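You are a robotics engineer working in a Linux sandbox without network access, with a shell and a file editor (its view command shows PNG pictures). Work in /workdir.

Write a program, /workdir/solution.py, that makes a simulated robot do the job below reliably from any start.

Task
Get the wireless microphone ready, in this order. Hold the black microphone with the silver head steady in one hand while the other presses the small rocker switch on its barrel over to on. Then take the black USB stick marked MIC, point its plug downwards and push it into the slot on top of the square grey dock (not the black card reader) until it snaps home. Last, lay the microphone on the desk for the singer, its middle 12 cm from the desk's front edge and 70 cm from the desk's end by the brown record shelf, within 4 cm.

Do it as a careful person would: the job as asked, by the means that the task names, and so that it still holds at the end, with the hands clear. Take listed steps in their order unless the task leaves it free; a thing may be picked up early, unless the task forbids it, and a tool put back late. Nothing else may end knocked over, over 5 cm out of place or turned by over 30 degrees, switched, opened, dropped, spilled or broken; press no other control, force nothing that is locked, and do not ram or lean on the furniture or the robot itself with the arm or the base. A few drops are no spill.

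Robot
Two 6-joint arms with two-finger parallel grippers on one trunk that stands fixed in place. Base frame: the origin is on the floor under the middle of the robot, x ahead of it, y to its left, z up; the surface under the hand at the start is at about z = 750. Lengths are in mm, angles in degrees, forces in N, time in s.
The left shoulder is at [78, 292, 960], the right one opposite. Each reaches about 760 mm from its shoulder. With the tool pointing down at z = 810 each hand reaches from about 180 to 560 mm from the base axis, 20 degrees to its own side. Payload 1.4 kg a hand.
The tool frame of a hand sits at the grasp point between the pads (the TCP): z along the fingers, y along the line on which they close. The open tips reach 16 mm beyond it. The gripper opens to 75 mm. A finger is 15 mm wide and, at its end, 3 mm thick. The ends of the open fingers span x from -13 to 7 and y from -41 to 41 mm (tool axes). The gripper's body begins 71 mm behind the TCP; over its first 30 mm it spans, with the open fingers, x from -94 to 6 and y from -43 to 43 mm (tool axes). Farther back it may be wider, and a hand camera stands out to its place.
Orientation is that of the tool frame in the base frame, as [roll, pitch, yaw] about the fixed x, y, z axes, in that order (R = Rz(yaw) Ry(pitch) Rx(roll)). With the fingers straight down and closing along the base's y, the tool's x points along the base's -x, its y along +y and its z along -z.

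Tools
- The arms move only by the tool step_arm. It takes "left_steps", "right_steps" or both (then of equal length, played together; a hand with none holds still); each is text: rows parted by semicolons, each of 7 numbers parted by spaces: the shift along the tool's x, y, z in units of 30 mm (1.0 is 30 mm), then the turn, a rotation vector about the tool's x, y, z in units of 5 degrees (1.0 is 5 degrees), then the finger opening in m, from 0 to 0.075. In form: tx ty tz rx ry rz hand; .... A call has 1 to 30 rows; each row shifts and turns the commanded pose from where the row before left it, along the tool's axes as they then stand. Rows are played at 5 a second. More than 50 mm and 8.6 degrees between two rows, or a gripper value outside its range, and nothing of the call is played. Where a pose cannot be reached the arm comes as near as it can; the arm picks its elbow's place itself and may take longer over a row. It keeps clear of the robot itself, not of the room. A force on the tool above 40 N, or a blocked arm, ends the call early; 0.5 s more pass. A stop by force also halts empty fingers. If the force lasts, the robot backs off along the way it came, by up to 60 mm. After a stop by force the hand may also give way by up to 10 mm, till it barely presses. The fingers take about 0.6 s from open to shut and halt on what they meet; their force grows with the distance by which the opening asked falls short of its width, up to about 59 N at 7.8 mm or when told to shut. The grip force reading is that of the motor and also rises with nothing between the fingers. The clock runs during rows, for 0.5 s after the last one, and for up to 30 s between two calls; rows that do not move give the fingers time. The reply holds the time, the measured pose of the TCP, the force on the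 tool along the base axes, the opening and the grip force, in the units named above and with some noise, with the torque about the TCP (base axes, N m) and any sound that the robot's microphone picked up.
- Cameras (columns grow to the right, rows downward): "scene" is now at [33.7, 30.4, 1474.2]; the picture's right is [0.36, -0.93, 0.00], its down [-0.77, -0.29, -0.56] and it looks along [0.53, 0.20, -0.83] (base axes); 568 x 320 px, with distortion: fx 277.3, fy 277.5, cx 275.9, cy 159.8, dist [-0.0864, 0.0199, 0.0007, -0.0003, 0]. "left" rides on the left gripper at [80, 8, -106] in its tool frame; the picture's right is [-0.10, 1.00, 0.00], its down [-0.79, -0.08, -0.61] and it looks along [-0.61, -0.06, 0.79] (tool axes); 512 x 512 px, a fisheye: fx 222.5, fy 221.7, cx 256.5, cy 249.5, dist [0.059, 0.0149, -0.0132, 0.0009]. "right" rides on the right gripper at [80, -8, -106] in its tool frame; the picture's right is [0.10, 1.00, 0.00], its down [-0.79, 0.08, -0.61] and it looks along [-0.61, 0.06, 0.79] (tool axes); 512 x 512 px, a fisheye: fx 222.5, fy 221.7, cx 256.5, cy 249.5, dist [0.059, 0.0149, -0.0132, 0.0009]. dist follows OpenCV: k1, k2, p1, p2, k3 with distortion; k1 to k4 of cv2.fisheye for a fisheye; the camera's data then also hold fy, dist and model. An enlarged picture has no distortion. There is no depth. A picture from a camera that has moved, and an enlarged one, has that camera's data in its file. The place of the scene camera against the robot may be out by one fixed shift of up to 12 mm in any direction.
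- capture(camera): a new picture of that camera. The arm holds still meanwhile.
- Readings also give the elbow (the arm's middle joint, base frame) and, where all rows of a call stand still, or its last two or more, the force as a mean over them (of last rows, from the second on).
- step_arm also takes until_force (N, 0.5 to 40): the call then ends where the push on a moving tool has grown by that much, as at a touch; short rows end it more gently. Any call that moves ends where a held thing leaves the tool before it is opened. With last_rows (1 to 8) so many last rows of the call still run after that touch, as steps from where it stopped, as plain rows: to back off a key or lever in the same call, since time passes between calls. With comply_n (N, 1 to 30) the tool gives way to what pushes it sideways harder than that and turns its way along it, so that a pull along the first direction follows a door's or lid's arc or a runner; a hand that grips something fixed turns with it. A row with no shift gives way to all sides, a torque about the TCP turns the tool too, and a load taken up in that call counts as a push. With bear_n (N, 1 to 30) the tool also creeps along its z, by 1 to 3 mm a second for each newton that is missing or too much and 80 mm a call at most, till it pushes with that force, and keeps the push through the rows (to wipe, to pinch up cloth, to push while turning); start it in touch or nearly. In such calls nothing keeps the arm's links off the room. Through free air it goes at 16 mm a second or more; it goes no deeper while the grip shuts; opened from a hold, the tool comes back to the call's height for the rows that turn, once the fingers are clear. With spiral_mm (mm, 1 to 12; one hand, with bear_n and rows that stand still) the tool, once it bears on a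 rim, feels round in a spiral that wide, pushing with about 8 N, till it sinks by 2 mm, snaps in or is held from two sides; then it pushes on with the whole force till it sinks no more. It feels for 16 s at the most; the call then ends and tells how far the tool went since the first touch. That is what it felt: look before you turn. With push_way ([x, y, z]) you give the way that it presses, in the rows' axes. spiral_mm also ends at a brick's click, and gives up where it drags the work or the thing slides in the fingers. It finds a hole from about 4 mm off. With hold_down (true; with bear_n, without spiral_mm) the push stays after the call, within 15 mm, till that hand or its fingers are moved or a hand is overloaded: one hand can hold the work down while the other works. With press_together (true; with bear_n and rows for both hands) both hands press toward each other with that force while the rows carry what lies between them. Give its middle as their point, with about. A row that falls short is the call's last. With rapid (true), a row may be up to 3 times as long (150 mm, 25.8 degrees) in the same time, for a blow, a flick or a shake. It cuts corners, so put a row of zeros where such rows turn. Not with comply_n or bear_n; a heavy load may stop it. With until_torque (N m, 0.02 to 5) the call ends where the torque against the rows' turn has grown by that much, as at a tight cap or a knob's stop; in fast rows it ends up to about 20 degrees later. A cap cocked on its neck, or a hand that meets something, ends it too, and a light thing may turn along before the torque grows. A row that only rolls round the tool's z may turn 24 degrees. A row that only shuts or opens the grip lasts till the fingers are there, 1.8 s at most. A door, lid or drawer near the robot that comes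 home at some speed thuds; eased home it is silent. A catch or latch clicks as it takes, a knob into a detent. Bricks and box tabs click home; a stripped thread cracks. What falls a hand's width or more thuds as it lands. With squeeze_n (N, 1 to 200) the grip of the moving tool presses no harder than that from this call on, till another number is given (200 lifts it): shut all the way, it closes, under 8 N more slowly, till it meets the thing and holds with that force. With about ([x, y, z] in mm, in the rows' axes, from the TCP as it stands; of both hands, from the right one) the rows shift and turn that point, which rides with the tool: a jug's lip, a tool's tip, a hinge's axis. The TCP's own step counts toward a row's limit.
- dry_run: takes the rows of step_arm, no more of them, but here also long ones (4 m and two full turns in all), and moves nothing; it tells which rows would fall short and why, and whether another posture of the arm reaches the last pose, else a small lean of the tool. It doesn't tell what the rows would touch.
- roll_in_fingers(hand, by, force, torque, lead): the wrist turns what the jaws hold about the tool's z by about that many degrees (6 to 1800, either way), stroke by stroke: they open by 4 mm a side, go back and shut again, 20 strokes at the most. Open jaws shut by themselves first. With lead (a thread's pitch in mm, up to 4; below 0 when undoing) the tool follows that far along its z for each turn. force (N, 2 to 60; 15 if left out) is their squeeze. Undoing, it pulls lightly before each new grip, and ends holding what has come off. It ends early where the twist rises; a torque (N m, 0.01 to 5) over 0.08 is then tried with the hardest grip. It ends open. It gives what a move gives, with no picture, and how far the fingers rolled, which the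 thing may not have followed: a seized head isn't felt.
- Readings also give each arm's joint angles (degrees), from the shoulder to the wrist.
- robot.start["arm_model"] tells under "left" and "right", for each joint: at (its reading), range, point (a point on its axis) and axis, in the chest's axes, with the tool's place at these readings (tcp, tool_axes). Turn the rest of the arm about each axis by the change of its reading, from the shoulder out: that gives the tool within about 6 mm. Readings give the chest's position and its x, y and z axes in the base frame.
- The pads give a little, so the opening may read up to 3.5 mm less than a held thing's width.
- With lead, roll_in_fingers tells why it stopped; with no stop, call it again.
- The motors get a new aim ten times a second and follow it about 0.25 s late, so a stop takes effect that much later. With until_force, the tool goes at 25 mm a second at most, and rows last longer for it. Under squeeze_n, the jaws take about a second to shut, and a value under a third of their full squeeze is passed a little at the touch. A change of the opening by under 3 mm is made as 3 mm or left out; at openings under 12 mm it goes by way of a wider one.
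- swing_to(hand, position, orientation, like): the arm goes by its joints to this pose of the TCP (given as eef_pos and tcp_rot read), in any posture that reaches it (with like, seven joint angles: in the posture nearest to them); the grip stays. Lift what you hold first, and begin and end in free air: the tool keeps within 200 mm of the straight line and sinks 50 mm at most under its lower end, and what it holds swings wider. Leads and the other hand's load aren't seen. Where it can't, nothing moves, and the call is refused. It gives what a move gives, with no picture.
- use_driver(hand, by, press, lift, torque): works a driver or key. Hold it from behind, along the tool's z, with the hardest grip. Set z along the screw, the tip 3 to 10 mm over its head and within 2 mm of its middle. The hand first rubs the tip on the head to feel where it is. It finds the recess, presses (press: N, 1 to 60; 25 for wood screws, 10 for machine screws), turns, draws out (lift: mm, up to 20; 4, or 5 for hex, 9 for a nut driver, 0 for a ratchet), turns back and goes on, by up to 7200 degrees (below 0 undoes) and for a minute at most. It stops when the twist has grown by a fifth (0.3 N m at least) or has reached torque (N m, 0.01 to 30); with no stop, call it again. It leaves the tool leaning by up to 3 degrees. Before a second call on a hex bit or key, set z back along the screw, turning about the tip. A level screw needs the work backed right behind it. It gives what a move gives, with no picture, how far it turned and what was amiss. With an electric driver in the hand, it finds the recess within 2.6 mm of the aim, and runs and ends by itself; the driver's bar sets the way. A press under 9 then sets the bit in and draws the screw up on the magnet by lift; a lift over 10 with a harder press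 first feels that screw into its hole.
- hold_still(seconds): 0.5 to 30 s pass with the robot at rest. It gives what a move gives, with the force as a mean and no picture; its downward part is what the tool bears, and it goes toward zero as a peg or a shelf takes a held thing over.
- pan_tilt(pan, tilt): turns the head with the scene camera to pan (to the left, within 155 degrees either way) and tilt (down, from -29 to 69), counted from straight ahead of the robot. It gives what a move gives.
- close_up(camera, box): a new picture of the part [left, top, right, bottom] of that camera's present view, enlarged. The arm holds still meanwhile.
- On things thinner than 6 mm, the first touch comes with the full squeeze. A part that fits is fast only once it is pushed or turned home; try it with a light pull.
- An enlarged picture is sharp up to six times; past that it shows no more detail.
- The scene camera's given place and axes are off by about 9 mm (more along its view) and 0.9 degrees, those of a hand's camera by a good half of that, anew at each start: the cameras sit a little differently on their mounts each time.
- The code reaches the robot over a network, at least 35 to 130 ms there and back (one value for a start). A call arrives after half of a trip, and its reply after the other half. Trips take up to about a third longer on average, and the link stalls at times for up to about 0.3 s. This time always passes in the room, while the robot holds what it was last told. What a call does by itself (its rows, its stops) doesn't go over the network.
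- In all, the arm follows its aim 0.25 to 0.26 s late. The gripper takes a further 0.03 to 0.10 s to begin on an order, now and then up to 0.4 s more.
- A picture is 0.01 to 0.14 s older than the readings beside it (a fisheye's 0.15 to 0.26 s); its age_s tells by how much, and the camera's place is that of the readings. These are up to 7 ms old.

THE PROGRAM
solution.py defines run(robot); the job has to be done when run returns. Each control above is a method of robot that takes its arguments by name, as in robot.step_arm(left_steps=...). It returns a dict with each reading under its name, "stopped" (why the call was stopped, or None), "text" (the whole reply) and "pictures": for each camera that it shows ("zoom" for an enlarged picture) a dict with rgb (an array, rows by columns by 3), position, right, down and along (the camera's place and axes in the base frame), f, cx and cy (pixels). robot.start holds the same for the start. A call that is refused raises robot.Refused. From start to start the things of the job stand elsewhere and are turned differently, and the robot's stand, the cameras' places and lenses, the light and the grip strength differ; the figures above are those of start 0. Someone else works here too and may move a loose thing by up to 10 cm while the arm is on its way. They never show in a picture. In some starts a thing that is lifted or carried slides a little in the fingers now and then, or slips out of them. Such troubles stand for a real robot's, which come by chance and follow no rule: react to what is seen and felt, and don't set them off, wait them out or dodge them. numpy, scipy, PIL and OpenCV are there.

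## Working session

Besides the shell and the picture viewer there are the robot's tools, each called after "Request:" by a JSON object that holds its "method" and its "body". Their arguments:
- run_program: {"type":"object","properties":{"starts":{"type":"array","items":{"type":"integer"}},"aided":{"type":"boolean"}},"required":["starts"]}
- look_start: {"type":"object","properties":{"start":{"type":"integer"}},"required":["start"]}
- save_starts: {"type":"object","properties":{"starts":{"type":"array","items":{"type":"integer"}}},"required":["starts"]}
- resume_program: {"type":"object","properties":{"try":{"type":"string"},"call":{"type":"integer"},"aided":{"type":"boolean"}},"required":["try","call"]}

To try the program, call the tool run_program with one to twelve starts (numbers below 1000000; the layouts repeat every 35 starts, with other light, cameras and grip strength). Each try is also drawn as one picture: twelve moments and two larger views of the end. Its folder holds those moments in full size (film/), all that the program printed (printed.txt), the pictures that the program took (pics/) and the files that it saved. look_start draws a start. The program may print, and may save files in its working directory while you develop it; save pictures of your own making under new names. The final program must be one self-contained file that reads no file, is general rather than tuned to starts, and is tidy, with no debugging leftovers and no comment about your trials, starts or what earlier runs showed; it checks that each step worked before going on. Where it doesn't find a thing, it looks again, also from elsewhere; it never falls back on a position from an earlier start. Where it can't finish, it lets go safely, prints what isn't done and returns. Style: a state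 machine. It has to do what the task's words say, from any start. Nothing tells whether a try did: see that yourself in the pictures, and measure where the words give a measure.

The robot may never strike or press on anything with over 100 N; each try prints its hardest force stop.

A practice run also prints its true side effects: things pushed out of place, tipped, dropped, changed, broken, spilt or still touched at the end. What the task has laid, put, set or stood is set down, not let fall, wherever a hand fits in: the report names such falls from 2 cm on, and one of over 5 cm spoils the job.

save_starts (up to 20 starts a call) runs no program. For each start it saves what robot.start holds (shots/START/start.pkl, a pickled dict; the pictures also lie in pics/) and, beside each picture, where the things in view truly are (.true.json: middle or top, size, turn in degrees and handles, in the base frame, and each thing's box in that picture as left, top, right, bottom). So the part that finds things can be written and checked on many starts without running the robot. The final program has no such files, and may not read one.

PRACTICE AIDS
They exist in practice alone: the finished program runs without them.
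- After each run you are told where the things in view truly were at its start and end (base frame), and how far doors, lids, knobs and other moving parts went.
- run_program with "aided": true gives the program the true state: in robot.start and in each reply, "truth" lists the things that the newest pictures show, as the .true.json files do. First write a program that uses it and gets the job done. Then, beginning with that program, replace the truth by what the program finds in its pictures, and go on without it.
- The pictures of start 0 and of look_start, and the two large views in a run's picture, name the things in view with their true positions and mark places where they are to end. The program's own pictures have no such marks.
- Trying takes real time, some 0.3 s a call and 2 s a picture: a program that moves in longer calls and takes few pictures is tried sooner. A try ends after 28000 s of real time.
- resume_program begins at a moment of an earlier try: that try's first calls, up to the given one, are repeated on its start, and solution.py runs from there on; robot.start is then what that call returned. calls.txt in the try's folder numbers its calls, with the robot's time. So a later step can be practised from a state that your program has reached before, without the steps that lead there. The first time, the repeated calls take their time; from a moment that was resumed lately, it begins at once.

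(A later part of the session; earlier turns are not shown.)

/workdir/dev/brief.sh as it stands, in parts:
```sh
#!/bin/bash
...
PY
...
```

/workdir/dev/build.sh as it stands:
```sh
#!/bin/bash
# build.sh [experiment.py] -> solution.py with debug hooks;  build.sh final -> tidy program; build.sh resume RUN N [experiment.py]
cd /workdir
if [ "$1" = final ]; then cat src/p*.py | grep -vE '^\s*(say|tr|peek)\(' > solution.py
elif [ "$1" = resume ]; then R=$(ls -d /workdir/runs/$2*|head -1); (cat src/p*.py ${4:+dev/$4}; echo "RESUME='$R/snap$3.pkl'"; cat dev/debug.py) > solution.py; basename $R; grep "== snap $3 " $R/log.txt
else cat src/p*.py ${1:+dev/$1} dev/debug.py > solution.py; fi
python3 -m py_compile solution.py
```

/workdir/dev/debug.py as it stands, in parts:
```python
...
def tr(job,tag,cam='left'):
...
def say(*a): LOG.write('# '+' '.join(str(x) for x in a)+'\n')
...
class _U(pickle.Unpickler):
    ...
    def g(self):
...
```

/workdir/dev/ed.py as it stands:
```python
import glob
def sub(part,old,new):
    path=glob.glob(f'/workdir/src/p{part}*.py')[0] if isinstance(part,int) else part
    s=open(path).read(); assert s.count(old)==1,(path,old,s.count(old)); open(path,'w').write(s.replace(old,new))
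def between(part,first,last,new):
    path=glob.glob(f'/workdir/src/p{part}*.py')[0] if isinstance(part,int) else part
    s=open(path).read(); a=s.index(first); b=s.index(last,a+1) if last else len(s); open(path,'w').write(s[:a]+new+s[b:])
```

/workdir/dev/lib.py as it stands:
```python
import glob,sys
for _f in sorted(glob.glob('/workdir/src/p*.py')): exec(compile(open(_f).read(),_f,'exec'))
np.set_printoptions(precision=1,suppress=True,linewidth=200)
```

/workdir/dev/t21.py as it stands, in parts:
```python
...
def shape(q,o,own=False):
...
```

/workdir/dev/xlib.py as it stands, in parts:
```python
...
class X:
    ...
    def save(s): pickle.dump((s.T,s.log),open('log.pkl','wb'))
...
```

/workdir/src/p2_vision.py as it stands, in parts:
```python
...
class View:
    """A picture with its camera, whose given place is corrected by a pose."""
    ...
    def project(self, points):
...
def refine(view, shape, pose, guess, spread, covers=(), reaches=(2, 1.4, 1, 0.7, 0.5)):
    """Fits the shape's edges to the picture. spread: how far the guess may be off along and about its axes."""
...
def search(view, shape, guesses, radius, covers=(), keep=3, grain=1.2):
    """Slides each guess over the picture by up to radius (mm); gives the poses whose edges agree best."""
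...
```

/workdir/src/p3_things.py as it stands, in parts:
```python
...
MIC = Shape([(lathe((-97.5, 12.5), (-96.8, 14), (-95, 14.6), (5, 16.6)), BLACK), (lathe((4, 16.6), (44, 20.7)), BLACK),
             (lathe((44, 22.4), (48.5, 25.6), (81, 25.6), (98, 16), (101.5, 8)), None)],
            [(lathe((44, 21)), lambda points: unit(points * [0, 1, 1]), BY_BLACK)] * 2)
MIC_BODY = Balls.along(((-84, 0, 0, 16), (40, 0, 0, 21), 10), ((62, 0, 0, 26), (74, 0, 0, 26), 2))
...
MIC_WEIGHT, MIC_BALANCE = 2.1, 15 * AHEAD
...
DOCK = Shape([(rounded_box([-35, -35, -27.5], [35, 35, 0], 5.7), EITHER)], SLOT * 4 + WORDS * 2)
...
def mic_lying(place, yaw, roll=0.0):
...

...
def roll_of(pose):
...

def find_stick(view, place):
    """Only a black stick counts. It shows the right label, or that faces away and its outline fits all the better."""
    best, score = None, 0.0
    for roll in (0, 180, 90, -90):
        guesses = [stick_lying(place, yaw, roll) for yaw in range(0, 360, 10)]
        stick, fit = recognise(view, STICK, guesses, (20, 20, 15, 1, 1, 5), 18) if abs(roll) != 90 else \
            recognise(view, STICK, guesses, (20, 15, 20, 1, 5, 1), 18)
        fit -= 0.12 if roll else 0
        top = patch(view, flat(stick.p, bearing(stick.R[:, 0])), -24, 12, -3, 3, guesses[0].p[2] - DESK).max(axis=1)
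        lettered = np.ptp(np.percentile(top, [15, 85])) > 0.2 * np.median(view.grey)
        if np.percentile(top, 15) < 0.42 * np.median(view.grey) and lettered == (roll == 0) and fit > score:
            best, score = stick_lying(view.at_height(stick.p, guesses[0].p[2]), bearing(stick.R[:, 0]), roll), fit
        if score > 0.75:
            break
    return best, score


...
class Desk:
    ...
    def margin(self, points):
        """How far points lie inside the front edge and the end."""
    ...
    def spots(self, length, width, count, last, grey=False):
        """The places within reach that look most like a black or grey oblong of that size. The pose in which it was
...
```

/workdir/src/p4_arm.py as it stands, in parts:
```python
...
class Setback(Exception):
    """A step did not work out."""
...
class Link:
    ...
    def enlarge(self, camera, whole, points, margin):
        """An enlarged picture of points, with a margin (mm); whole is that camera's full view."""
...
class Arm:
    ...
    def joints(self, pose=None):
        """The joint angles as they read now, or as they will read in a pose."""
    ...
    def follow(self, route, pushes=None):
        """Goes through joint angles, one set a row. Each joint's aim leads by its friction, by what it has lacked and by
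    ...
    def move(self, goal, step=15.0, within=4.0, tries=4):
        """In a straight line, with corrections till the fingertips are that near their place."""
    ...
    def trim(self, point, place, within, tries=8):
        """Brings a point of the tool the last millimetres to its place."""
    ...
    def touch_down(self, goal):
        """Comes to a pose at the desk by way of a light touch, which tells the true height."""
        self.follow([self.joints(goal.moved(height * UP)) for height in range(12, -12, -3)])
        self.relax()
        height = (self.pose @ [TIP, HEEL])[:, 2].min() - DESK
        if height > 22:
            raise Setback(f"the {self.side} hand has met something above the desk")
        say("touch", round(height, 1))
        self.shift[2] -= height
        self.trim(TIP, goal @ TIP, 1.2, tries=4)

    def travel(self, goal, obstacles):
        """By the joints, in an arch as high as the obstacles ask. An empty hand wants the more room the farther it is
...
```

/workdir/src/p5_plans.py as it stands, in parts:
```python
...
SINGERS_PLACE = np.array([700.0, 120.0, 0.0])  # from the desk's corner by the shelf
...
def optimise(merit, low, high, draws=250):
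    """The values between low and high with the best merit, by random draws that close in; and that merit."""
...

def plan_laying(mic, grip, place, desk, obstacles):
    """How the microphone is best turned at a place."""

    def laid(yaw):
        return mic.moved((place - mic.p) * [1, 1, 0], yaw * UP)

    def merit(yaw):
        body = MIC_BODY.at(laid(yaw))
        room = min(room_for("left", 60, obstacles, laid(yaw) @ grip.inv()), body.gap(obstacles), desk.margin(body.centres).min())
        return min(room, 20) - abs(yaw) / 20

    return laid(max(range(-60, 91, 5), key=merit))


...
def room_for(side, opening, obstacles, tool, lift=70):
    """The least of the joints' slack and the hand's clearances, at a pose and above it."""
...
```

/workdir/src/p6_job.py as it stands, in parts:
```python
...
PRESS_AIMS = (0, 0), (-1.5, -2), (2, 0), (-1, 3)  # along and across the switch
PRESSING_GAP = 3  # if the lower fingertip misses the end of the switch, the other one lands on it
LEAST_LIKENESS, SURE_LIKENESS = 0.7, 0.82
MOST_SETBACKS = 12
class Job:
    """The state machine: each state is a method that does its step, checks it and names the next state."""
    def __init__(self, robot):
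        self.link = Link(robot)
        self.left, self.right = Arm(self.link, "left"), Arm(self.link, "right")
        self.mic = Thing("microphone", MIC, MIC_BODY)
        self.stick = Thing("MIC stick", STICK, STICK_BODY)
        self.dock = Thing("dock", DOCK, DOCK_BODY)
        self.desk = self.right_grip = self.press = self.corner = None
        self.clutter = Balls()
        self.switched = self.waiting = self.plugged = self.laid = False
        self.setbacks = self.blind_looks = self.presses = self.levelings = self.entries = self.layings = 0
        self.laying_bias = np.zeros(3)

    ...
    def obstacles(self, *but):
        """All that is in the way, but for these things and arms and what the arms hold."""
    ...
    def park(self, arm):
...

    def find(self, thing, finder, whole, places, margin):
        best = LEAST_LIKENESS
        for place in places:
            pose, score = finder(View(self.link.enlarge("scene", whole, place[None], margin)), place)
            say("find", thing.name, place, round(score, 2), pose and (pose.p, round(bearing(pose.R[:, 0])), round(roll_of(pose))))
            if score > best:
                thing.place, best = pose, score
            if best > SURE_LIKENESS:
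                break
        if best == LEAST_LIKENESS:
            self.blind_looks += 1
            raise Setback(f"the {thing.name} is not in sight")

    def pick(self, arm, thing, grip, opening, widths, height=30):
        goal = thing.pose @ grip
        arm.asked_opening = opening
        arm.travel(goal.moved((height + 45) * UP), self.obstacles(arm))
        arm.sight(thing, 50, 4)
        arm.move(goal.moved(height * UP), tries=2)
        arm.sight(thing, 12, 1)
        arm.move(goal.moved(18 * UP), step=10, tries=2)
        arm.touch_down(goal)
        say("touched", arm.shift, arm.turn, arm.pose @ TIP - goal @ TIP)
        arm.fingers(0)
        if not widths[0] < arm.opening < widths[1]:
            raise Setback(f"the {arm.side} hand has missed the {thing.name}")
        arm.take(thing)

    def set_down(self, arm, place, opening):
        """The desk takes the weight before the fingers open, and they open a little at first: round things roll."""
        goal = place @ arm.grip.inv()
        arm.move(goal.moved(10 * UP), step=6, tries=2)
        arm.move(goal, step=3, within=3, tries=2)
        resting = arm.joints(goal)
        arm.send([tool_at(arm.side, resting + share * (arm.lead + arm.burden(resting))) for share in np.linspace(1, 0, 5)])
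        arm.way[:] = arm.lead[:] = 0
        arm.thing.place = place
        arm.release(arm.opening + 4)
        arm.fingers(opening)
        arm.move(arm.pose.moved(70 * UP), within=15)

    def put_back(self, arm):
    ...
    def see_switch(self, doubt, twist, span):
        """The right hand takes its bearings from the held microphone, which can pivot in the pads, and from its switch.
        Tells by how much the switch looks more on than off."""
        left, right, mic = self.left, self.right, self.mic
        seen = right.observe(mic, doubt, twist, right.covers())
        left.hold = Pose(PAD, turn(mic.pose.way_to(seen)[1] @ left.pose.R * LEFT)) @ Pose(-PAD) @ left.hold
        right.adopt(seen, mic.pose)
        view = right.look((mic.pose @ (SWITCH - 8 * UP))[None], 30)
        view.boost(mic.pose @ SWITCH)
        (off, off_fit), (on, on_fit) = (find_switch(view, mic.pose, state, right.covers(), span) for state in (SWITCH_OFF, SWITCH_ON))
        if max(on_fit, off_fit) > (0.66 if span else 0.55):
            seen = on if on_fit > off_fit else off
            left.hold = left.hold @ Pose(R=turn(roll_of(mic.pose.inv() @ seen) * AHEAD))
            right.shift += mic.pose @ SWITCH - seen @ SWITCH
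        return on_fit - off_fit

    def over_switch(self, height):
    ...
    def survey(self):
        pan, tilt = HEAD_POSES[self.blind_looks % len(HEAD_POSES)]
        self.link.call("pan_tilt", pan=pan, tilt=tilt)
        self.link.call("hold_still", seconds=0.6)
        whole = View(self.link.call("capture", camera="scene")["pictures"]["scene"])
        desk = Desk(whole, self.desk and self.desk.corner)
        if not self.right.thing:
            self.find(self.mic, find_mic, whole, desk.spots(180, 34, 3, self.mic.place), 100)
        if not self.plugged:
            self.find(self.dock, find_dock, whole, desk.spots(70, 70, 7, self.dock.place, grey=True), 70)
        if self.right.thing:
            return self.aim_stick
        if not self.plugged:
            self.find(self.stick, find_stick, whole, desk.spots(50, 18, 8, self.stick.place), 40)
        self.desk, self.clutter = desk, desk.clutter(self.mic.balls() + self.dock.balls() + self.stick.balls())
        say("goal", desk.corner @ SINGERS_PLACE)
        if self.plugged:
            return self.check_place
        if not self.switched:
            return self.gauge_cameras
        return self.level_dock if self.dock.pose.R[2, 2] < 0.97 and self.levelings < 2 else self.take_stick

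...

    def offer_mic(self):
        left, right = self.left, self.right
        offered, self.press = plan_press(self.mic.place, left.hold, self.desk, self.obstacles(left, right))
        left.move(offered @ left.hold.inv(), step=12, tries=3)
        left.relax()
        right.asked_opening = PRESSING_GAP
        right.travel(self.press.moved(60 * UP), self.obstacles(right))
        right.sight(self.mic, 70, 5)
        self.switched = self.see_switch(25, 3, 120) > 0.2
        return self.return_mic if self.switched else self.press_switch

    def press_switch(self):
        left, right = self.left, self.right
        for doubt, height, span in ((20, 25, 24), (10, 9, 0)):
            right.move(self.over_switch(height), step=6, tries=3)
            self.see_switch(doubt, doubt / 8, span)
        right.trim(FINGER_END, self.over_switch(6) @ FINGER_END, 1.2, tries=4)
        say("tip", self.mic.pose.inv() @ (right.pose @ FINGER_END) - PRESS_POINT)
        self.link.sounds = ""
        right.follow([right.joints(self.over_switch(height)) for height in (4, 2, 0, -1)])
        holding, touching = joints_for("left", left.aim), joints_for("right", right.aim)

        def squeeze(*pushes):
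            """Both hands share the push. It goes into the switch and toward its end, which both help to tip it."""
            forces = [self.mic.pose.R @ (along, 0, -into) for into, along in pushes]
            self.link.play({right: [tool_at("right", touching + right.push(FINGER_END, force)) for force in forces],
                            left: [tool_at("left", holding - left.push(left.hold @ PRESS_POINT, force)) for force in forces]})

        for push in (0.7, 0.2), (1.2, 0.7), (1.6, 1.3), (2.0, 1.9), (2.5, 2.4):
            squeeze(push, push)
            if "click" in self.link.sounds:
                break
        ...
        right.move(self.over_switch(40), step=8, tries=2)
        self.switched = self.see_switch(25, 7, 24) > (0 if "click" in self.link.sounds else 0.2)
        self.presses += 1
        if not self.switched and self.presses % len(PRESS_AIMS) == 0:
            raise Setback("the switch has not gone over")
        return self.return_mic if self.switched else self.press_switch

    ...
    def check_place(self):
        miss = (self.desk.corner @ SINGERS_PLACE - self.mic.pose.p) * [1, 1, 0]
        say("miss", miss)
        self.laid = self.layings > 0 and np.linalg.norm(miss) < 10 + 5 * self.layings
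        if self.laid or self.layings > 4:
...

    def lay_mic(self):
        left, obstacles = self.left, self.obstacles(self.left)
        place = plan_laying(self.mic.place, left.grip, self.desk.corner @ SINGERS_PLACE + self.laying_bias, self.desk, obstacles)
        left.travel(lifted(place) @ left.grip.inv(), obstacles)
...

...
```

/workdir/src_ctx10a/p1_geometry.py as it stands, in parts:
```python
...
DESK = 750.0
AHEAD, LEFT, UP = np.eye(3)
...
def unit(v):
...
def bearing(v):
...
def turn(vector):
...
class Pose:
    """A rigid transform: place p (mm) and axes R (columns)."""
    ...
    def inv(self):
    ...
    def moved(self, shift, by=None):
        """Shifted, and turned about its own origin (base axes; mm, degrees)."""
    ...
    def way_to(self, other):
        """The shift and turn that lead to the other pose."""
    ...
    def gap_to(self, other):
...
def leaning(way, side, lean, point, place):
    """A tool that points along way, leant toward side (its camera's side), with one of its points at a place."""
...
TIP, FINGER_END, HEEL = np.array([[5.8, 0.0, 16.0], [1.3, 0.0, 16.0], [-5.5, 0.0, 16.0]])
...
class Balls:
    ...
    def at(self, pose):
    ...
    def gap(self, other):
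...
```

View /workdir/runs/073_start118/film.png

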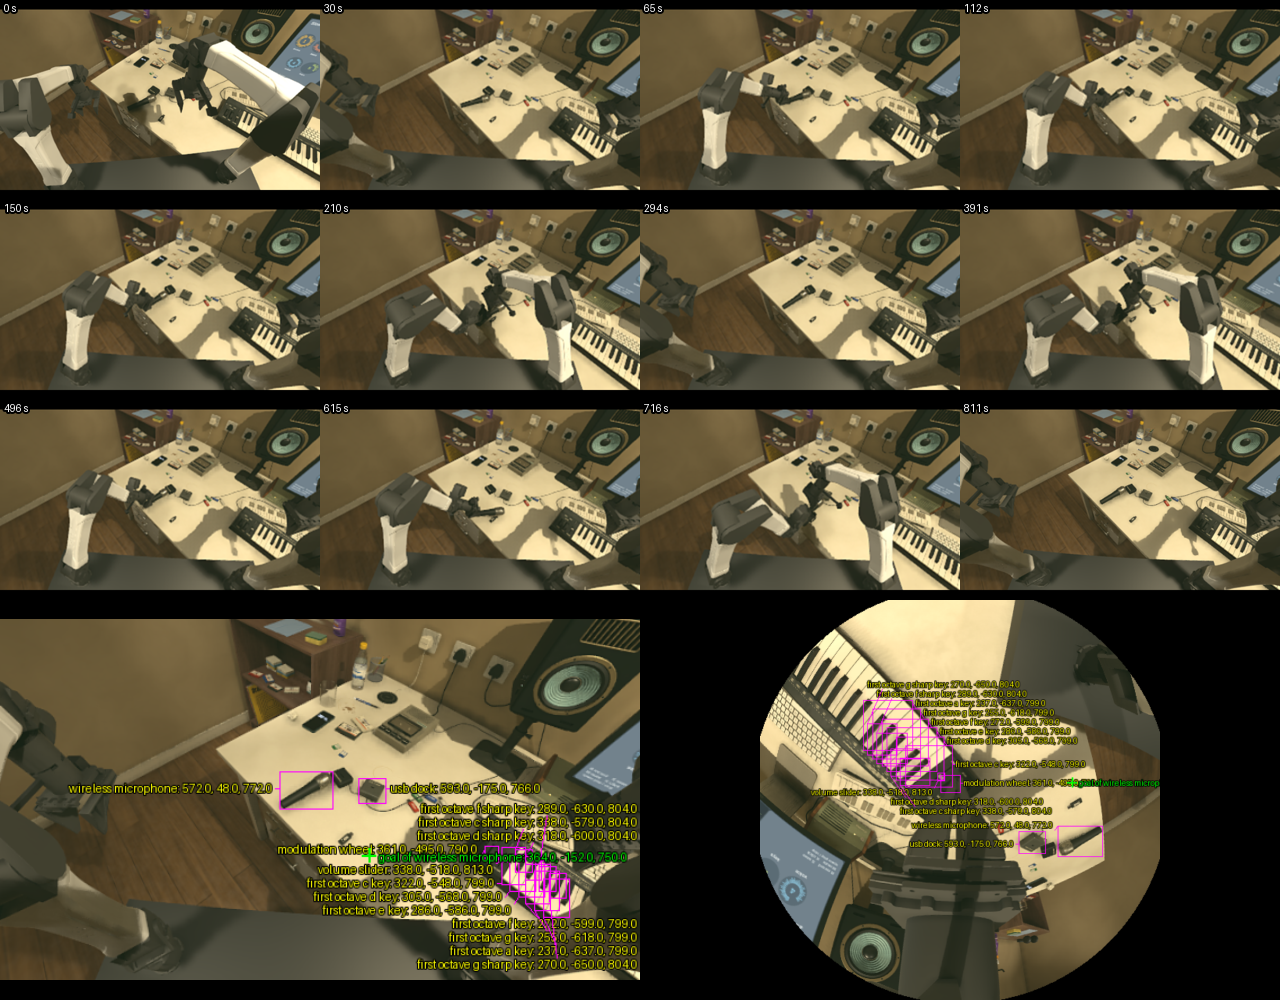

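```bash
cd /workdir/dev; cat > t74.py <<'E'
import glob,re,numpy as np
first=[];close=[];C=[];M=[]
a=np.array([[.707,.707],[.707,-.707]]); seen=set()
lay={}
for R in sorted(glob.glob('/workdir/runs/0[67]*')):
    try: text=open(R+'/log.txt').read()
    except: continue
    s=int(R.split('start')[1].split('_')[0]) if 'start' in R else None
    t=re.search(r'T microphone \[(.*?)\]',text)
    if t and 'snap 0 clear' in text: lay.setdefault(s%35,np.array(t[1].split(','),float)[:2])
for R in sorted(glob.glob('/workdir/runs/0[67]*')):
    try: text=open(R+'/log.txt').read()
    except: continue
    if 'snap 0 clear' not in text: continue
    s=int(R.split('start')[1].split('_')[0])
    for part in text.split('== snap')[1:]:
        f=re.findall(r'fit \d+ (of|on)f? ([\d.]+) \[.*?\] \[(.*?)\]',part)
        if 'offer_mic' in part[:20] and f:
            b=max(f,key=lambda x:x[1]); first.append((float(b[1]),s,round(np.linalg.norm(np.array(b[2].split(),float)))))
        if 'press_switch' in part[:22] and len(f)>=4 and s!=118: close.append((max(float(x[1]) for x in f[:4]),s))
    if s in seen or s%35 not in lay: continue
    ms=re.findall(r'# find microphone .*?\] ([\d.]+) \(array\(\[(.*?)\]',text.split('# find dock')[0]); g=re.search(r'# goal \[(.*?)\]',text)
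    if not(ms and g): continue
    seen.add(s); m=np.array(max(ms)[1].replace(',',' ').split(),float)[:2]; g=np.array(g[1].split(),float)[:2]; t=lay[s%35]
    M.append(a@(m-t)); C.append(a@(g-t+(157,183)))
print(sorted(first)[:16]); print([x for x in first if x[2]>25]); print(sorted(close)[:8])
print(len(M),'mic',np.mean(M,0),np.std(M,0),'goal',np.mean(C,0),np.std(C,0))
print({k:v.astype(int).tolist() for k,v in sorted(lay.items())})
E
python3 t74.py; grep '# find micro\|mic grips' ../runs/073_start118/log.txt | cut -c1-150 | head -8;  grep '# find micro' ../runs/072_start106/log.txt | cut -c1-150 | head -6
```

```text
[(0.35, 118, 21), (0.38, 118, 17), (0.39, 118, 47), (0.4, 118, 45), (0.47, 38, 82), (0.48, 38, 10), (0.67, 24, 14), (0.68, 114, 19), (0.69, 12, 21), (0.7, 21, 18), (0.7, 116, 11), (0.72, 14, 14), (0.75, 15, 19), (0.75, 106, 40), (0.78, 21, 18), (0.78, 119, 17)]
[(0.92, 22, 43), (0.47, 38, 82), (0.75, 106, 40), (0.39, 118, 47), (0.4, 118, 45)]
[(0.6, 20), (0.6, 20), (0.6, 21), (0.61, 21), (0.61, 21), (0.62, 21), (0.65, 14), (0.68, 21)]
44 mic [5.82471591 3.39199318] [8.82423979 8.80273061] goal [12.78705909  5.41497727] [15.19087541  8.03268257]
{2: [522, 30], 3: [522, 101], 4: [557, 137], 6: [487, 137], 7: [487, 66], 8: [557, 66], 9: [487, 66], 11: [487, 137], 12: [487, 137], 14: [487, 66], 15: [522, 101], 16: [557, 137], 18: [557, 137], 19: [522, 172], 20: [522, 30], 21: [487, 137], 22: [487, 137], 23: [557, 66], 24: [522, 101], 25: [522, 101], 26: [487, 137], 27: [487, 137], 28: [557, 137], 29: [557, 137], 30: [557, 66], 31: [522, 172], 32: [522, 101], 33: [522, 101], 34: [522, 101]}
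# find microphone [544.  47. 750.] 0.9 (array([536.4,  31.9, 771.5]), -70, 0)
# mic grips [(np.float64(22.228187925460816), 45), (np.float64(28.780202734896815), 30), (np.float64(14.160929691543942), 15), (-190.0, 0)]
# find microphone [536.4  31.9 771.5] 0.96 (array([561.8,  51.2, 771.5]), -46, 0)
# mic grips [(np.float64(23.106366424020393), 45), (np.float64(35.54553601508233), 30), (np.float64(15.990779877386158), 15), (-190.0, 0)]
# find microphone [561.8  51.2 771.5] 0.95 (array([544.3,  35.6, 771.5]), -50, 0)
# mic grips [(np.float64(23.50250447645419), 45), (np.float64(37.4474501078708), 30), (np.float64(18.243794688845025), 15), (-190.0, 0)]
# find microphone [544.3  35.6 771.5] 0.94 (array([553.7,  33.3, 771.5]), -50, 0)
# mic grips [(np.float64(21.45281084899682), 45), (np.float64(34.831073059489846), 30), (np.float64(15.649459673765897), 15), (-190.0, 0)]
# find microphone [622. 122. 750.] 0.9 (array([606.4,  99.3, 771.5]), -69, 0)
# find microphone [606.4  99.3 771.5] 0.9 (array([571.5,  67.1, 771.5]), -73, 0)
# find microphone [571.5  67.1 771.5] 0.8 (array([529.8,  29.7, 771.5]), -75, 0)
# find microphone [544.  47. 750.] 0.8 (array([531.1,  28.1, 771.5]), -75, 0)
# find microphone [601. -61. 750.] 0.84 (array([529.5,  30.1, 771.5]), -75, 0)
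# find microphone [549.5  40.1 771.5] 0.75 (array([553.6,  36.2, 771.5]), -80, 0)
```

```bash
cd /workdir/dev; cat > t75.py <<'E'
from lib import *
import re,json,os,pickle,multiprocessing as mp
from PIL import Image
cv2.setNumThreads(1)
a=np.array([[.707,.707],[.707,-.707]])
def load(p):
    j=json.load(open(p[:-4]+'.json')); j['rgb']=np.array(Image.open(p).convert('RGB')); return View(j)
class U(pickle.Unpickler):
    def persistent_load(self,k): return None if k=='robot' else globals()[k]
def one(R):
    text=open(R+'/log.txt').read()
    k=re.search(r'== snap (\d+) gauge_cameras call (\d+)',text)
    job,_=U(open(R+f'/snap{k[1]}.pkl','rb')).load()
    zs=[load(p) for p in sorted(glob.glob(R+'/pics/*_zoom.png')) if int(os.path.basename(p)[:3])<=int(k[2])+1]
    zs=[v for v in zs if v.eye[2]>1300]
    e=a@((job.desk.corner@SINGERS_PLACE-job.mic.place.p)[:2]+(157,183)); out=[int(R.split('start')[1]),*e]
    for thing,shape,spread in((job.mic,MIC,(60,60,60,0.1,0.3,4)),(job.dock,DOCK,(60,60,60,10,10,4))):
        P=thing.place; v=min(zs,key=lambda v:np.linalg.norm(v.project(P.p)-np.array(v.grey.shape[::-1])/2)/v.focal[0])
        q=P
        if shape is MIC: q=mic_lying(P.p,bearing(P.R[:,0])); P=q
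        for i in range(3): q,s=refine(v,shape,q,Pose(q.p,P.R),spread)
        h=DESK+21.5 if shape is MIC else DESK+27.5*q.R[2,2]+33*np.abs(q.R[2,:2]).sum()
        out+=[q.p[2]-h,s,np.degrees(np.arccos(q.R[2,2]))]
    return out
Rs={}
for R in sorted(glob.glob('/workdir/runs/06[2-7]*')+glob.glob('/workdir/runs/07*')):
    if os.path.exists(R+'/log.txt') and 'snap 0 clear' in open(R+'/log.txt').read(): Rs[R.split('start')[1]]=R
X=np.array(mp.Pool(2).map(one,Rs.values())); np.save('t75.npy',X)
print(len(X)); np.set_printoptions(precision=2)
for c,n in((3,'mic'),(6,'dock')):
    print(n,X[:,c].mean(),X[:,c].std(),np.corrcoef(X[:,1],X[:,c])[0,1],np.polyfit(X[:,c],X[:,1],1),np.std(X[:,1]-np.polyval(np.polyfit(X[:,c],X[:,1],1),X[:,c])))
print(X[:,1].mean(),X[:,1].std(),np.corrcoef(X[:,3],X[:,6])[0,1])
E
export OMP_NUM_THREADS=1 OPENBLAS_NUM_THREADS=1; time python3 t75.py
```

```text
43
mic 8.089541098411202 10.86004007252235 0.8363193750268686 [0.61 2.1 ] 4.336991374301934
dock -0.8919153563616593 10.997901278676178 0.7651592881646778 [0.55 7.52] 5.09324371609354
7.026894128025804 7.9107163554373585 0.8206179776195548
real	0m6.159s
user	0m7.688s
sys	0m2.737s
```

```bash
cd /workdir; rm -rf src_ctx11a; cp -r src src_ctx11a; cd dev; cat > /tmp/ed1.py <<'E'
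from ed import *
sub(3,'''def find_stick(view, place):''','''def magnification(view, mic):
    """How much larger than life the desk looks, as the camera's given height is not exact; by the microphone's length."""
    seen = lying = mic_lying(mic.p, bearing(mic.R[:, 0]))
    for _ in range(3):
        seen, _ = refine(view, MIC, seen, Pose(seen.p, lying.R), (60, 60, 60, 0.1, 0.3, 4))
    return np.clip((view.eye - lying.p)[2] / (view.eye - seen.p)[2], 0.97, 1.04)


def find_stick(view, place):''')
sub(4,'''        self.follow([self.joints(goal.moved(height * UP)) for height in range(12, -12, -3)])
''','''        lowest = min(-12, DESK - 7 - (goal @ TIP)[2])
        self.follow([self.joints(goal.moved(height * UP)) for height in np.arange(12, lowest, -3)])
''')
sub(5,'''def plan_laying(''','''def plan_rolling(mic, desk, obstacles):
    """A shallow grip on the microphone's neck, and where the hand can leave it with its top rolled toward the robot."""

    def poses(x, y, roll, lean):
        grip = leaning(-UP, -AHEAD, lean, TIP, MIC_BALANCE + (lean / 6, 0, -8))
        return grip, mic.moved((x, y, 0)) @ Pose(R=turn(roll * AHEAD))

    def merit(x, y, roll, lean):
        grip, rolled = poses(x, y, roll, lean)
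        body = MIC_BODY.at(rolled)
        room = min(room_for("left", 60, obstacles, mic @ grip), room_for("left", 44, obstacles, rolled @ grip),
                   body.gap(obstacles), desk.margin(body.centres).min() - 30)
        return min(room, 15) + roll / 5 - np.hypot(x, y) / 10

    return poses(*optimise(merit, (-80, -60, 25, 0), (40, 60, 50, 45))[0])


def plan_laying(''')
sub(6,'''self.desk = self.right_grip = self.press = self.corner = None''','''self.desk = self.goal = self.right_grip = self.press = self.corner = None''')
sub(6,'''self.blind_looks = self.presses =''','''self.blind_looks = self.rolls_due = self.presses =''')
between(6,'''    def find(self, thing''','''    def pick(''','''    def find(self, thing, finder, whole, places, margin):
        """Looks closely at one place after the other; gives the view that shows the thing."""
        best, shown = LEAST_LIKENESS, None
        for place in places:
            view = View(self.link.enlarge("scene", whole, place[None], margin))
            pose, score = finder(view, place)
            say("find", thing.name, place, round(score, 2), pose and (pose.p, round(bearing(pose.R[:, 0])), round(roll_of(pose))))
            if score > best:
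                thing.place, best, shown = pose, score, view
            if best > SURE_LIKENESS:
                break
        if not shown:
            self.blind_looks += 1
            raise Setback(f"the {thing.name} is not in sight")
        return shown

''')
sub(6,'''        arm.move(arm.pose.moved(70 * UP), within=15)
''','''        across = arm.pose.R[:, 1]
        arm.move(arm.pose.moved(70 * unit(UP - across * across[2])), within=15)
''')
sub(6,'''        Tells by how much the switch looks more on than off."""''','''        Tells how well the switch fits as off and as on."""''')
sub(6,'''        return on_fit - off_fit
''','''        return off_fit, on_fit

    def insist_on_switch(self, fits):
        """A microphone that has slipped can lie with its switch turned away; it has to be rolled then."""
        if max(fits) < SWITCH_LIKENESS or roll_of(self.mic.pose) < -35:
            self.rolls_due = 2 if max(fits) < SWITCH_LIKENESS else 1
            raise Setback("the switch faces away")
''')
sub(6,'''LEAST_LIKENESS, SURE_LIKENESS = 0.7, 0.82''','''SWITCH_LIKENESS, LEAST_LIKENESS, SURE_LIKENESS = 0.53, 0.7, 0.82''')
sub(6,'''            self.find(self.mic, find_mic, whole, desk.spots(180, 34, 3, self.mic.place), 100)
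''','''            view = self.find(self.mic, find_mic, whole, desk.spots(180, 34, 3, self.mic.place), 100)
            if not self.desk:
                self.goal = desk.corner @ (SINGERS_PLACE * magnification(view, self.mic.place))
                say("scale", magnification(view, self.mic.place))
''')
sub(6,'''say("goal", desk.corner @ SINGERS_PLACE)''','''say("goal", self.goal)''')
sub(6,'''            return self.gauge_cameras
        return self.level''','''            return self.roll_mic if self.rolls_due else self.gauge_cameras
        return self.level''')
sub(6,'''    def offer_mic(self):''','''    def roll_mic(self):
        left, mic = self.left, self.mic
        grip, rolled = plan_rolling(mic.pose, self.desk, self.obstacles(mic, left))
        say("rolling", mic.pose.way_to(rolled), grip.R[2])
        self.pick(left, mic, grip, 60, (31, 41), 65)
        left.move(left.pose.moved(12 * UP), step=6, tries=1)
        left.move(rolled.moved(12 * UP) @ left.grip.inv(), step=8, tries=2)
        self.set_down(left, rolled, 44)
        tr(self, "rolled")
        self.rolls_due -= 1
        self.park(left)
        return self.survey

    def offer_mic(self):''')
sub(6,'''        self.switched = self.see_switch(25, 3, 120) > 0.2
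        return self.return_mic if self.switched else self.press_switch
''','''        off_fit, on_fit = self.see_switch(25, 3, 120)
        self.switched = on_fit > max(off_fit + 0.2, LEAST_LIKENESS)
        if self.switched:
            return self.return_mic
        self.insist_on_switch((off_fit, on_fit))
        return self.press_switch
''')
sub(6,'''        for doubt, height, span in ((20, 25, 24), (10, 9, 0)):
            right.move(self.over_switch(height), step=6, tries=3)
            self.see_switch(doubt, doubt / 8, span)
''','''        fits = []
        for doubt, height, span in ((20, 25, 24), (10, 9, 0)):
            right.move(self.over_switch(height), step=6, tries=3)
            fits += self.see_switch(doubt, doubt / 8, span)
        self.insist_on_switch(fits)
''')
sub(6,'''        self.switched = self.see_switch(25, 7, 24) > (0 if "click" in self.link.sounds else 0.2)
        self.presses += 1
        if not self.switched and self.presses % len(PRESS_AIMS) == 0:
''','''        off_fit, on_fit = self.see_switch(25, 7, 24)
        self.switched = on_fit > off_fit + (0 if "click" in self.link.sounds else 0.2)
        self.presses += 1
        if not self.switched and self.presses % len(PRESS_AIMS) == 0:
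            self.rolls_due = 3 if roll_of(self.mic.pose) > 45 else 0
''')
sub(6,'''miss = (self.desk.corner @ SINGERS_PLACE - self.mic.pose.p)''','''miss = (self.goal - self.mic.pose.p)''')
sub(6,'''< 10 + 5 * self.layings''','''< 8 + 4 * self.layings''')
sub(6,'''self.desk.corner @ SINGERS_PLACE + self.laying_bias''','''self.goal + self.laying_bias''')
E
PYTHONPATH=. python3 /tmp/ed1.py; cat > e74.py <<'E'
MOST_SETBACKS=7
Job.rolls_due=0
Job.goal=property(lambda self:self.desk.corner@SINGERS_PLACE)
Job.take_stick=lambda self:None
E
./build.sh resume 073_start118 13 e74.py
```

```text
073_start118
== snap 13 offer_mic call 78 t 158.6
```

Request:
{"method": "resume_program", "body": {"try": "073_start118", "call": 78, "aided": true}}

```text
start 118: the program crashed; ended at 159 s after 0 calls; force stops 0; side effects: microphone is still touched; picture: runs/074_start118/film.png
truly, at the start (base frame, mm): wireless microphone middle [522.0, 30.0, 772.0], turned -135.0 degrees; microphone switch middle [516.0, 53.0, 787.0], turned to -10.0 degrees (shut -10.0, open 10.0); usb dock middle [593.0, -175.0, 766.0], turned 63.0 degrees; microphone receiver middle [410.0, -85.0, 754.0], turned -135.0 degrees; pitch wheel middle [382.0, -474.0, 790.0], turned to -0.0 degrees (shut -40.0, open 40.0); usb stick middle [545.0, -310.0, 754.0], turned -65.0 degrees; reader cord middle [578.0, -136.0, 754.0]; modulation wheel middle [361.0, -495.0, 790.0], turned to -0.0 degrees (shut 0.0, open 80.0); volume slider middle [338.0, -518.0, 813.0], slid to 22.0 (shut 0.0, open 44.0); octave down button middle [425.0, -515.0, 807.0], slid to -0.0 (shut 0.0, open 2.0); usb stick middle [585.0, -330.0, 754.0], turned -57.0 degrees; card reader middle [622.0, -56.0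, 763.0], turned -135.0 degrees; octave up button middle [405.0, -537.0, 807.0], slid to -0.0 (shut 0.0, open 2.0); first octave c key middle [322.0, -548.0, 799.0], turned to -0.0 degrees (shut 0.0, open 3.0)
truly, at the end (base frame, mm): wireless microphone middle [530.0, 31.0, 811.0], turned 51.0 degrees; microphone switch middle [509.0, 38.0, 794.0], turned to -10.0 degrees (shut -10.0, open 10.0); usb dock middle [593.0, -175.0, 766.0], turned 63.0 degrees; desk front top [138.0, -421.0, 750.0], turned -135.0 degrees; microphone receiver middle [410.0, -85.0, 754.0], turned -135.0 degrees; card reader middle [636.0, -67.0, 763.0], turned -149.0 degrees; reader cord middle [580.0, -137.0, 754.0]; volume slider middle [338.0, -518.0, 813.0], slid to 22.0 (shut 0.0, open 44.0); first octave d key middle [305.0, -568.0, 799.0], turned to -0.0 degrees (shut 0.0, open 3.0); first octave e key middle [286.0, -586.0, 799.0], turned to -0.0 degrees (shut 0.0, open 3.0); first octave c key middle [322.0, -548.0, 799.0], turned to -0.0 degrees (shut 0.0, open 3.0); first octave f key middle [272.0, -599.0, 799.0], turned to -0.0 degrees (shut 0.0, open 3.0); first octave g key middle [255.0, -618.0, 799.0], turned to -0.0 degrees (shut 0.0, open 3.0); first octave d sharp key middle [318.0, -600.0, 804.0], turned to -0.0 degrees (shut 0.0, open 3.0); first octave c sharp key middle [338.0, -579.0, 804.0], turned to -0.0 degrees (shut 0.0, open 3.0); first octave f sharp key middle [289.0, -630.0, 804.0], turned to -0.0 degrees (shut 0.0, open 3.0)
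truly, parts that move: microphone switch turns from -10 (shut) to 10 (open) degrees: -10 at the start, -10 to -10 on the way, -10 at the end; pitch wheel turns from -40 (shut) to 40 (open) degrees: -0 at the start, -0 to -0 on the way, -0 at the end; modulation wheel turns from 0 (shut) to 80 (open) degrees: -0 at the start, -0 to -0 on the way, -0 at the end; volume slider slides from 0 (shut) to 44 (open) mm: 22 at the start, 22 to 22 on the way, 22 at the end; octave down button slides from 0 (shut) to 2 (open) mm: -0 at the start, -0 to -0 on the way, -0 at the end; octave up button slides from 0 (shut) to 2 (open) mm: -0 at the start, -0 to -0 on the way, -0 at the end; first octave c key turns from 0 (shut) to 3 (open) degrees: -0 at the start, -0 to -0 on the way, -0 at the end; first octave d key turns from 0 (shut) to 3 (open) degrees: -0 at the start, -0 to -0 on the way, -0 at the end
Traceback (most recent call last):
  File "solution.py", line 1813, in <module>
    if Job.__dict__[_n].__code__.co_argcount==1: _wrap(_n)
       ^^^^^^^^^^^^^^^^^^^^^^^^^
AttributeError: 'int' object has no attribute '__code__'. Did you mean: '__mod__'?
```

```bash
cd /workdir/dev; sed -i "s/if Job.__dict__\[_n\].__code__.co_argcount==1/if hasattr(Job.__dict__[_n],'__code__') and Job.__dict__[_n].__code__.co_argcount==1/" debug.py; ./build.sh resume 073_start118 13 e74.py
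```

```text
073_start118
== snap 13 offer_mic call 78 t 158.6
```

Request:
{"method": "resume_program", "body": {"try": "073_start118", "call": 78, "aided": true}}

```text
start 118: the program ran to its end; ended at 483 s after 166 calls; force stops 0; side effects: none; picture: runs/075_start118/film.png
truly, at the start (base frame, mm): wireless microphone middle [522.0, 30.0, 772.0], turned -135.0 degrees; microphone switch middle [516.0, 53.0, 787.0], turned to -10.0 degrees (shut -10.0, open 10.0); usb dock middle [593.0, -175.0, 766.0], turned 63.0 degrees; microphone receiver middle [410.0, -85.0, 754.0], turned -135.0 degrees; pitch wheel middle [382.0, -474.0, 790.0], turned to -0.0 degrees (shut -40.0, open 40.0); usb stick middle [545.0, -310.0, 754.0], turned -65.0 degrees; reader cord middle [578.0, -136.0, 754.0]; modulation wheel middle [361.0, -495.0, 790.0], turned to -0.0 degrees (shut 0.0, open 80.0); volume slider middle [338.0, -518.0, 813.0], slid to 22.0 (shut 0.0, open 44.0); octave down button middle [425.0, -515.0, 807.0], slid to -0.0 (shut 0.0, open 2.0); usb stick middle [585.0, -330.0, 754.0], turned -57.0 degrees; card reader middle [622.0, -56.0, 763.0], turned -135.0 degrees; octave up button middle [405.0, -537.0, 807.0], slid to -0.0 (shut 0.0, open 2.0); first octave c key middle [322.0, -548.0, 799.0], turned to -0.0 degrees (shut 0.0, open 3.0)
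truly, at the end (base frame, mm): wireless microphone middle [740.0, 257.0, 772.0], turned -101.0 degrees; usb dock middle [593.0, -175.0, 766.0], turned 63.0 degrees; desk front top [138.0, -421.0, 750.0], turned -135.0 degrees; volume slider middle [338.0, -518.0, 813.0], slid to 22.0 (shut 0.0, open 44.0); first octave d key middle [305.0, -568.0, 799.0], turned to -0.0 degrees (shut 0.0, open 3.0); first octave e key middle [286.0, -586.0, 799.0], turned to -0.0 degrees (shut 0.0, open 3.0); first octave c key middle [322.0, -548.0, 799.0], turned to -0.0 degrees (shut 0.0, open 3.0); first octave f key middle [272.0, -599.0, 799.0], turned to -0.0 degrees (shut 0.0, open 3.0); first octave g key middle [255.0, -618.0, 799.0], turned to -0.0 degrees (shut 0.0, open 3.0); first octave d sharp key middle [318.0, -600.0, 804.0], turned to -0.0 degrees (shut 0.0, open 3.0); first octave c sharp key middle [338.0, -579.0, 804.0], turned to -0.0 degrees (shut 0.0, open 3.0); first octave f sharp key middle [289.0, -630.0, 804.0], turned to -0.0 degrees (shut 0.0, open 3.0); first octave a key middle [237.0, -637.0, 799.0], turned to -0.0 degrees (shut 0.0, open 3.0); modulation wheel middle [361.0, -495.0, 790.0], turned to -0.0 degrees (shut 0.0, open 80.0); first octave g sharp key middle [270.0, -650.0, 804.0], turned to -0.0 degrees (shut 0.0, open 3.0); midi keyboard power switch middle [382.0, -560.0, 808.0], turned to 10.0 degrees (shut -10.0, open 10.0)
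truly, parts that move: microphone switch turns from -10 (shut) to 10 (open) degrees: -10 at the start, -10 to -10 on the way, -10 at the end; pitch wheel turns from -40 (shut) to 40 (open) degrees: -0 at the start, -0 to -0 on the way, -0 at the end; modulation wheel turns from 0 (shut) to 80 (open) degrees: -0 at the start, -0 to -0 on the way, -0 at the end; volume slider slides from 0 (shut) to 44 (open) mm: 22 at the start, 22 to 22 on the way, 22 at the end; octave down button slides from 0 (shut) to 2 (open) mm: -0 at the start, -0 to -0 on the way, -0 at the end; octave up button slides from 0 (shut) to 2 (open) mm: -0 at the start, -0 to -0 on the way, -0 at the end; first octave c key turns from 0 (shut) to 3 (open) degrees: -0 at the start, -0 to -0 on the way, -0 at the end; first octave d key turns from 0 (shut) to 3 (open) degrees: -0 at the start, -0 to -0 on the way, -0 at the end
offer_mic: the switch faces away
roll_mic: the left hand has missed the microphone
roll_mic: the left hand has missed the microphone
roll_mic: the left hand has missed the microphone
roll_mic: the left hand has missed the microphone
roll_mic: a move fell short: stopped in row 9 (left hand): the held thing left the tool; the commanded pose is now the measured one
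NOT done: switch the microphone on
NOT done: plug the MIC stick into the dock
NOT done: lay the microphone at the singer's place
```

```bash
cd /workdir; dev/brief.sh 075 | cut -c1-1500; grep '^# roll\|^# touch\|T micro\|^# pressed' runs/075*/log.txt | cut -c1-190
```

```text
--- runs/075_start118
 | 0:offer_mic@78 0mi.93 1mi.90 2of.37 3on.34 !! offer_mic: the switch faces away | 1:recover@86 | 2:survey@97 f0.91 f0.95 f0.91 | 3:roll_mic@103 4mi.97 5mi.97 !! roll_mic: the left hand has missed the microphone | 4:recover@117 | 5:survey@119 f0.98 f0.95 f0.91 | 6:roll_mic@125 6mi.97 7mi.97 !! roll_mic: the left hand has missed the microphone | 7:recover@140 | 8:survey@142 f0.95 f0.95 f0.91 | 9:roll_mic@148 8mi.96 9mi.96 !! roll_mic: the left hand has missed the microphone | 10:recover@163 | 11:survey@165 f0.95 f0.95 f0.91 | 12:roll_mic@171 10mi.96 11mi.95 !! roll_mic: the left hand has missed the microphone | 13:recover@186 | 14:survey@188 f0.95 f0.95 f0.91 | 15:roll_mic@194 12mi.97 13mi.94 | 16:survey@218 f0.96 f0.95 f0.91 | 17:roll_mic@224 14mi.97 15mi.97 !! roll_mic: a move fell short: stopped in row 9 (left hand): the held thing left the tool; the commanded pose is now the measured one | 18:give_up@241 | 19:recover@241
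   T microphone [427, -67, 809] yaw 51.0 tilt 78
   T microphone [427, -68, 824] yaw 51.0 tilt 78
   T microphone [531, 31, 824] yaw 51.0 tilt 78
   T microphone [532, 36, 783] yaw 43.0 tilt 86
   T microphone [531, 36, 773] yaw 43.0 tilt 86
# rolling (array([ 18.1, -13.4,   0. ]), array([ 31.4, -38.8,   3.4])) [-0.6  0.  -0.8]
# touch 1.4
# touched [ 14.9   8.5 -11.5] [2.1 1.8 1. ] [ 8.1 -3.1 16.5]
   T microphone [605, 91, 772] yaw -127.0 tilt 86
   T microphone [612, 101, 772] yaw -129.0 tilt 86
# rolling (array([ 5.3, -6.4,  0. ]), array([ 41.4, -27.4,   3.1])) [-0.7  0.  -0.7]
# touch 1.1
# touched [ 18.    9.  -13.4] [1.7 2.6 1.3] [ 8.6 -2.4 15.7]
   T microphone [625, 96, 772] yaw -129.0 tilt 86
# rolling (array([ 0.6, -1. ,  0. ]), array([ 40.1, -29.2,   3.5])) [-0.7  0.  -0.7]
# touch 1.5
# touched [ 13.2  11.7 -12.5] [0.6 1.  1.2] [ 5.1 -1.5 13. ]
   T microphone [645, 97, 772] yaw -130.0 tilt 86
# rolling (array([0.1, 0.4, 0. ]), array([ 40.1, -29.6,   3.1])) [-0.7  0.  -0.7]
# touch 0.1
# touched [ 18.9   7.2 -12.4] [1.7 2.4 1.3] [ 6.  -1.1 16.2]
   T microphone [660, 97, 772] yaw -129.0 tilt 86
# rolling (array([0.1, 0.4, 0. ]), array([ 41.1, -28.2,   3.1])) [-0.7  0.  -0.7]
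# touch 3.9
# touched [ 16.5  10.2 -12.8] [1.1 1.8 1.2] [ 0.9 -0.1  0.9]
   T microphone [664, 98, 781] yaw -127.0 tilt 86
   T microphone [665, 98, 772] yaw -127.0 tilt 86
   T microphone [670, 105, 772] yaw -127.0 tilt 86
   T microphone [677, 116, 772] yaw -129.0 tilt 86
# rolled true [677.0, 116.0, 772.0] tilt 86 roll -39 yaw -211 sw [649.0, 118.0, 757.0] -10.0 | believed [678.8  99.8 771.5] pitch 4 roll 50 yaw -34 sw [652.2 100.3 782.3]
# rolling (array([-1.1,  0.2,  0. ]), array([ 41.9, -27. ,   3.3])) [-0.7  0.  -0.7]
# touch 2.3
# touched [ 14.1   6.8 -13.9] [1.4 2.1 0.8] [ 5.2 -0.5 11.9]
   T microphone [679, 118, 781] yaw -128.0 tilt 86
   T microphone [732, 218, 772] yaw -98.0 tilt 86
   T microphone [735, 229, 772] yaw -100.0 tilt 86
   T microphone [741, 263, 772] yaw -103.0 tilt 86
```

```bash
cd /workdir; grep -A7 -B3 '^# touch ' runs/075*/log.txt | cut -c1-150 | sed -n '1,11p;49,59p'; grep -h '^# touched' runs/07[123]*/log.txt | sed 's/.*\] \[//; s/\]//' | awk '{printf "%s ", $3} END {print ""}'
```

```text
110 228.3 l n8  [541.6, 18.3, 811.5] [179.3, 44.6, 127.5] F[1.0, -0.2, 2.0] o59.8/0.0 
111 231.7 l n14  [541.6, 17.8, 775.9] [179.3, 44.7, 127.5] F[-1.7, 1.8, 4.4] o59.6/0.1 
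112 232.8 l n3  [542.1, 18.4, 777.3] [179.2, 44.7, 127.6] F[-1.4, 0.9, -0.5] o59.8/0.0 
# touch 1.4
113 233.8 l n2  [542.0, 18.0, 779.9] [179.7, 44.1, 127.9] F[1.8, -1.0, -0.5] o59.8/0.2 
114 234.8 l n2  [544.4, 17.4, 785.9] [179.8, 43.9, 128.0] F[1.3, -0.6, -3.3] o59.8/0.1 
115 235.7 l n2  [546.6, 15.9, 798.0] [179.7, 44.1, 127.8] F[1.9, -0.4, -4.1] o59.8/0.0 
116 236.7 l n2  [548.4, 14.8, 808.7] [179.2, 44.8, 127.5] F[8.0, -4.2, -3.6] o59.8/0.0 
# touched [ 14.9   8.5 -11.5] [2.1 1.8 1. ] [ 8.1 -3.1 16.5]
   T microphone [605, 91, 772] yaw -127.0 tilt 86
117 238.9 l n5  [552.4, 10.9, 826.9] [178.1, 46.8, 126.4] F[-1.0, 0.8, 0.9] o0.0/44.0 
202 404.1 l n3  [674.3, 81.1, 807.0] [179.9, 50.5, 144.3] F[6.9, -0.7, -1.1] o59.8/0.1 
203 407.5 l n14  [674.3, 80.0, 776.2] [179.6, 50.7, 144.2] F[-7.4, 2.8, 4.1] o59.8/0.1 
204 408.6 l n3  [674.8, 80.0, 777.7] [179.6, 50.8, 144.2] F[-3.1, 0.6, 0.7] o59.8/0.1 
# touch 3.9
205 409.6 l n2  [674.1, 81.3, 782.0] [180.0, 50.0, 144.6] F[-3.3, 0.7, 0.0] o59.8/0.1 
206 410.6 l n2  [675.5, 79.8, 788.7] [-180.0, 49.8, 144.6] F[-0.8, 0.9, -1.4] o59.8/0.1 
207 411.6 l n2  [675.6, 80.6, 793.7] [-179.8, 49.4, 144.8] F[-1.6, 1.2, -2.1] o59.8/0.0 
# touched [ 16.5  10.2 -12.8] [1.1 1.8 1.2] [ 0.9 -0.1  0.9]
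208 413.3 l n5  [675.6, 81.1, 793.8] [-179.8, 49.4, 144.8] F[2.5, -0.3, -0.3] o39.8/57.2 
209 414.9 l n5  [673.8, 82.2, 797.9] [-179.6, 48.7, 145.0] F[0.4, -0.4, -4.5] o39.8/57.0 
   T microphone [664, 98, 781] yaw -127.0 tilt 86
-0.4 0. 0.4 -0.1 1. 0.2 1.7 -0.5 0. -0.6 0.1 0. 1.3 -0.4 -1. 0. 0.4 -2.6 1.6 -0.4 0.4 0. 0. 1.8 0.2 1.6 -0.6 -0.6 -0.8 4.8 0. 1.3 0.7 -0.3 2.3 0. -0.2 -0.1 -0.2 0.2 0.1 -1.1 0. 1. -1.7 -1.9 0. 0.1 -2.1 3. 0. 0. 0.8 -1.1 2.4 0. 0.1 -2. -0.2 0.4 0.2 1. -0.2 -0.4 -0.4 -1.2 -2.2 -5.2 -2.9 -2.1 6.1 8.5 -2. 0. -0.9 0.8 0.3 0.5 -0.6 0. 0. 0.3 
```

```bash
cd /workdir/dev; cat > /tmp/ed1.py <<'E'
from ed import *
sub(4,'''        self.trim(TIP, goal @ TIP, 1.2, tries=4)

    def travel''','''        if self.pose.gap_to(goal)[0] < 10:
            self.trim(TIP, goal @ TIP, 1.2, tries=4)
        if np.linalg.norm(self.pose @ TIP - goal @ TIP) > 4:
            self.move(goal, step=3, within=2.5)

    def travel''')
sub(5,'(lean / 6, 0, -8)','(lean / 6, 0, -9)')
E
PYTHONPATH=. python3 /tmp/ed1.py; sed -i 's/if self.pose.gap_to(goal)\[0\] < 10:/if np.linalg.norm(self.pose @ TIP - goal @ TIP) < 10:/' ../src/p4*; ./build.sh resume 073_start118 13 e74.py
```

```text
073_start118
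== snap 13 offer_mic call 78 t 158.6
```

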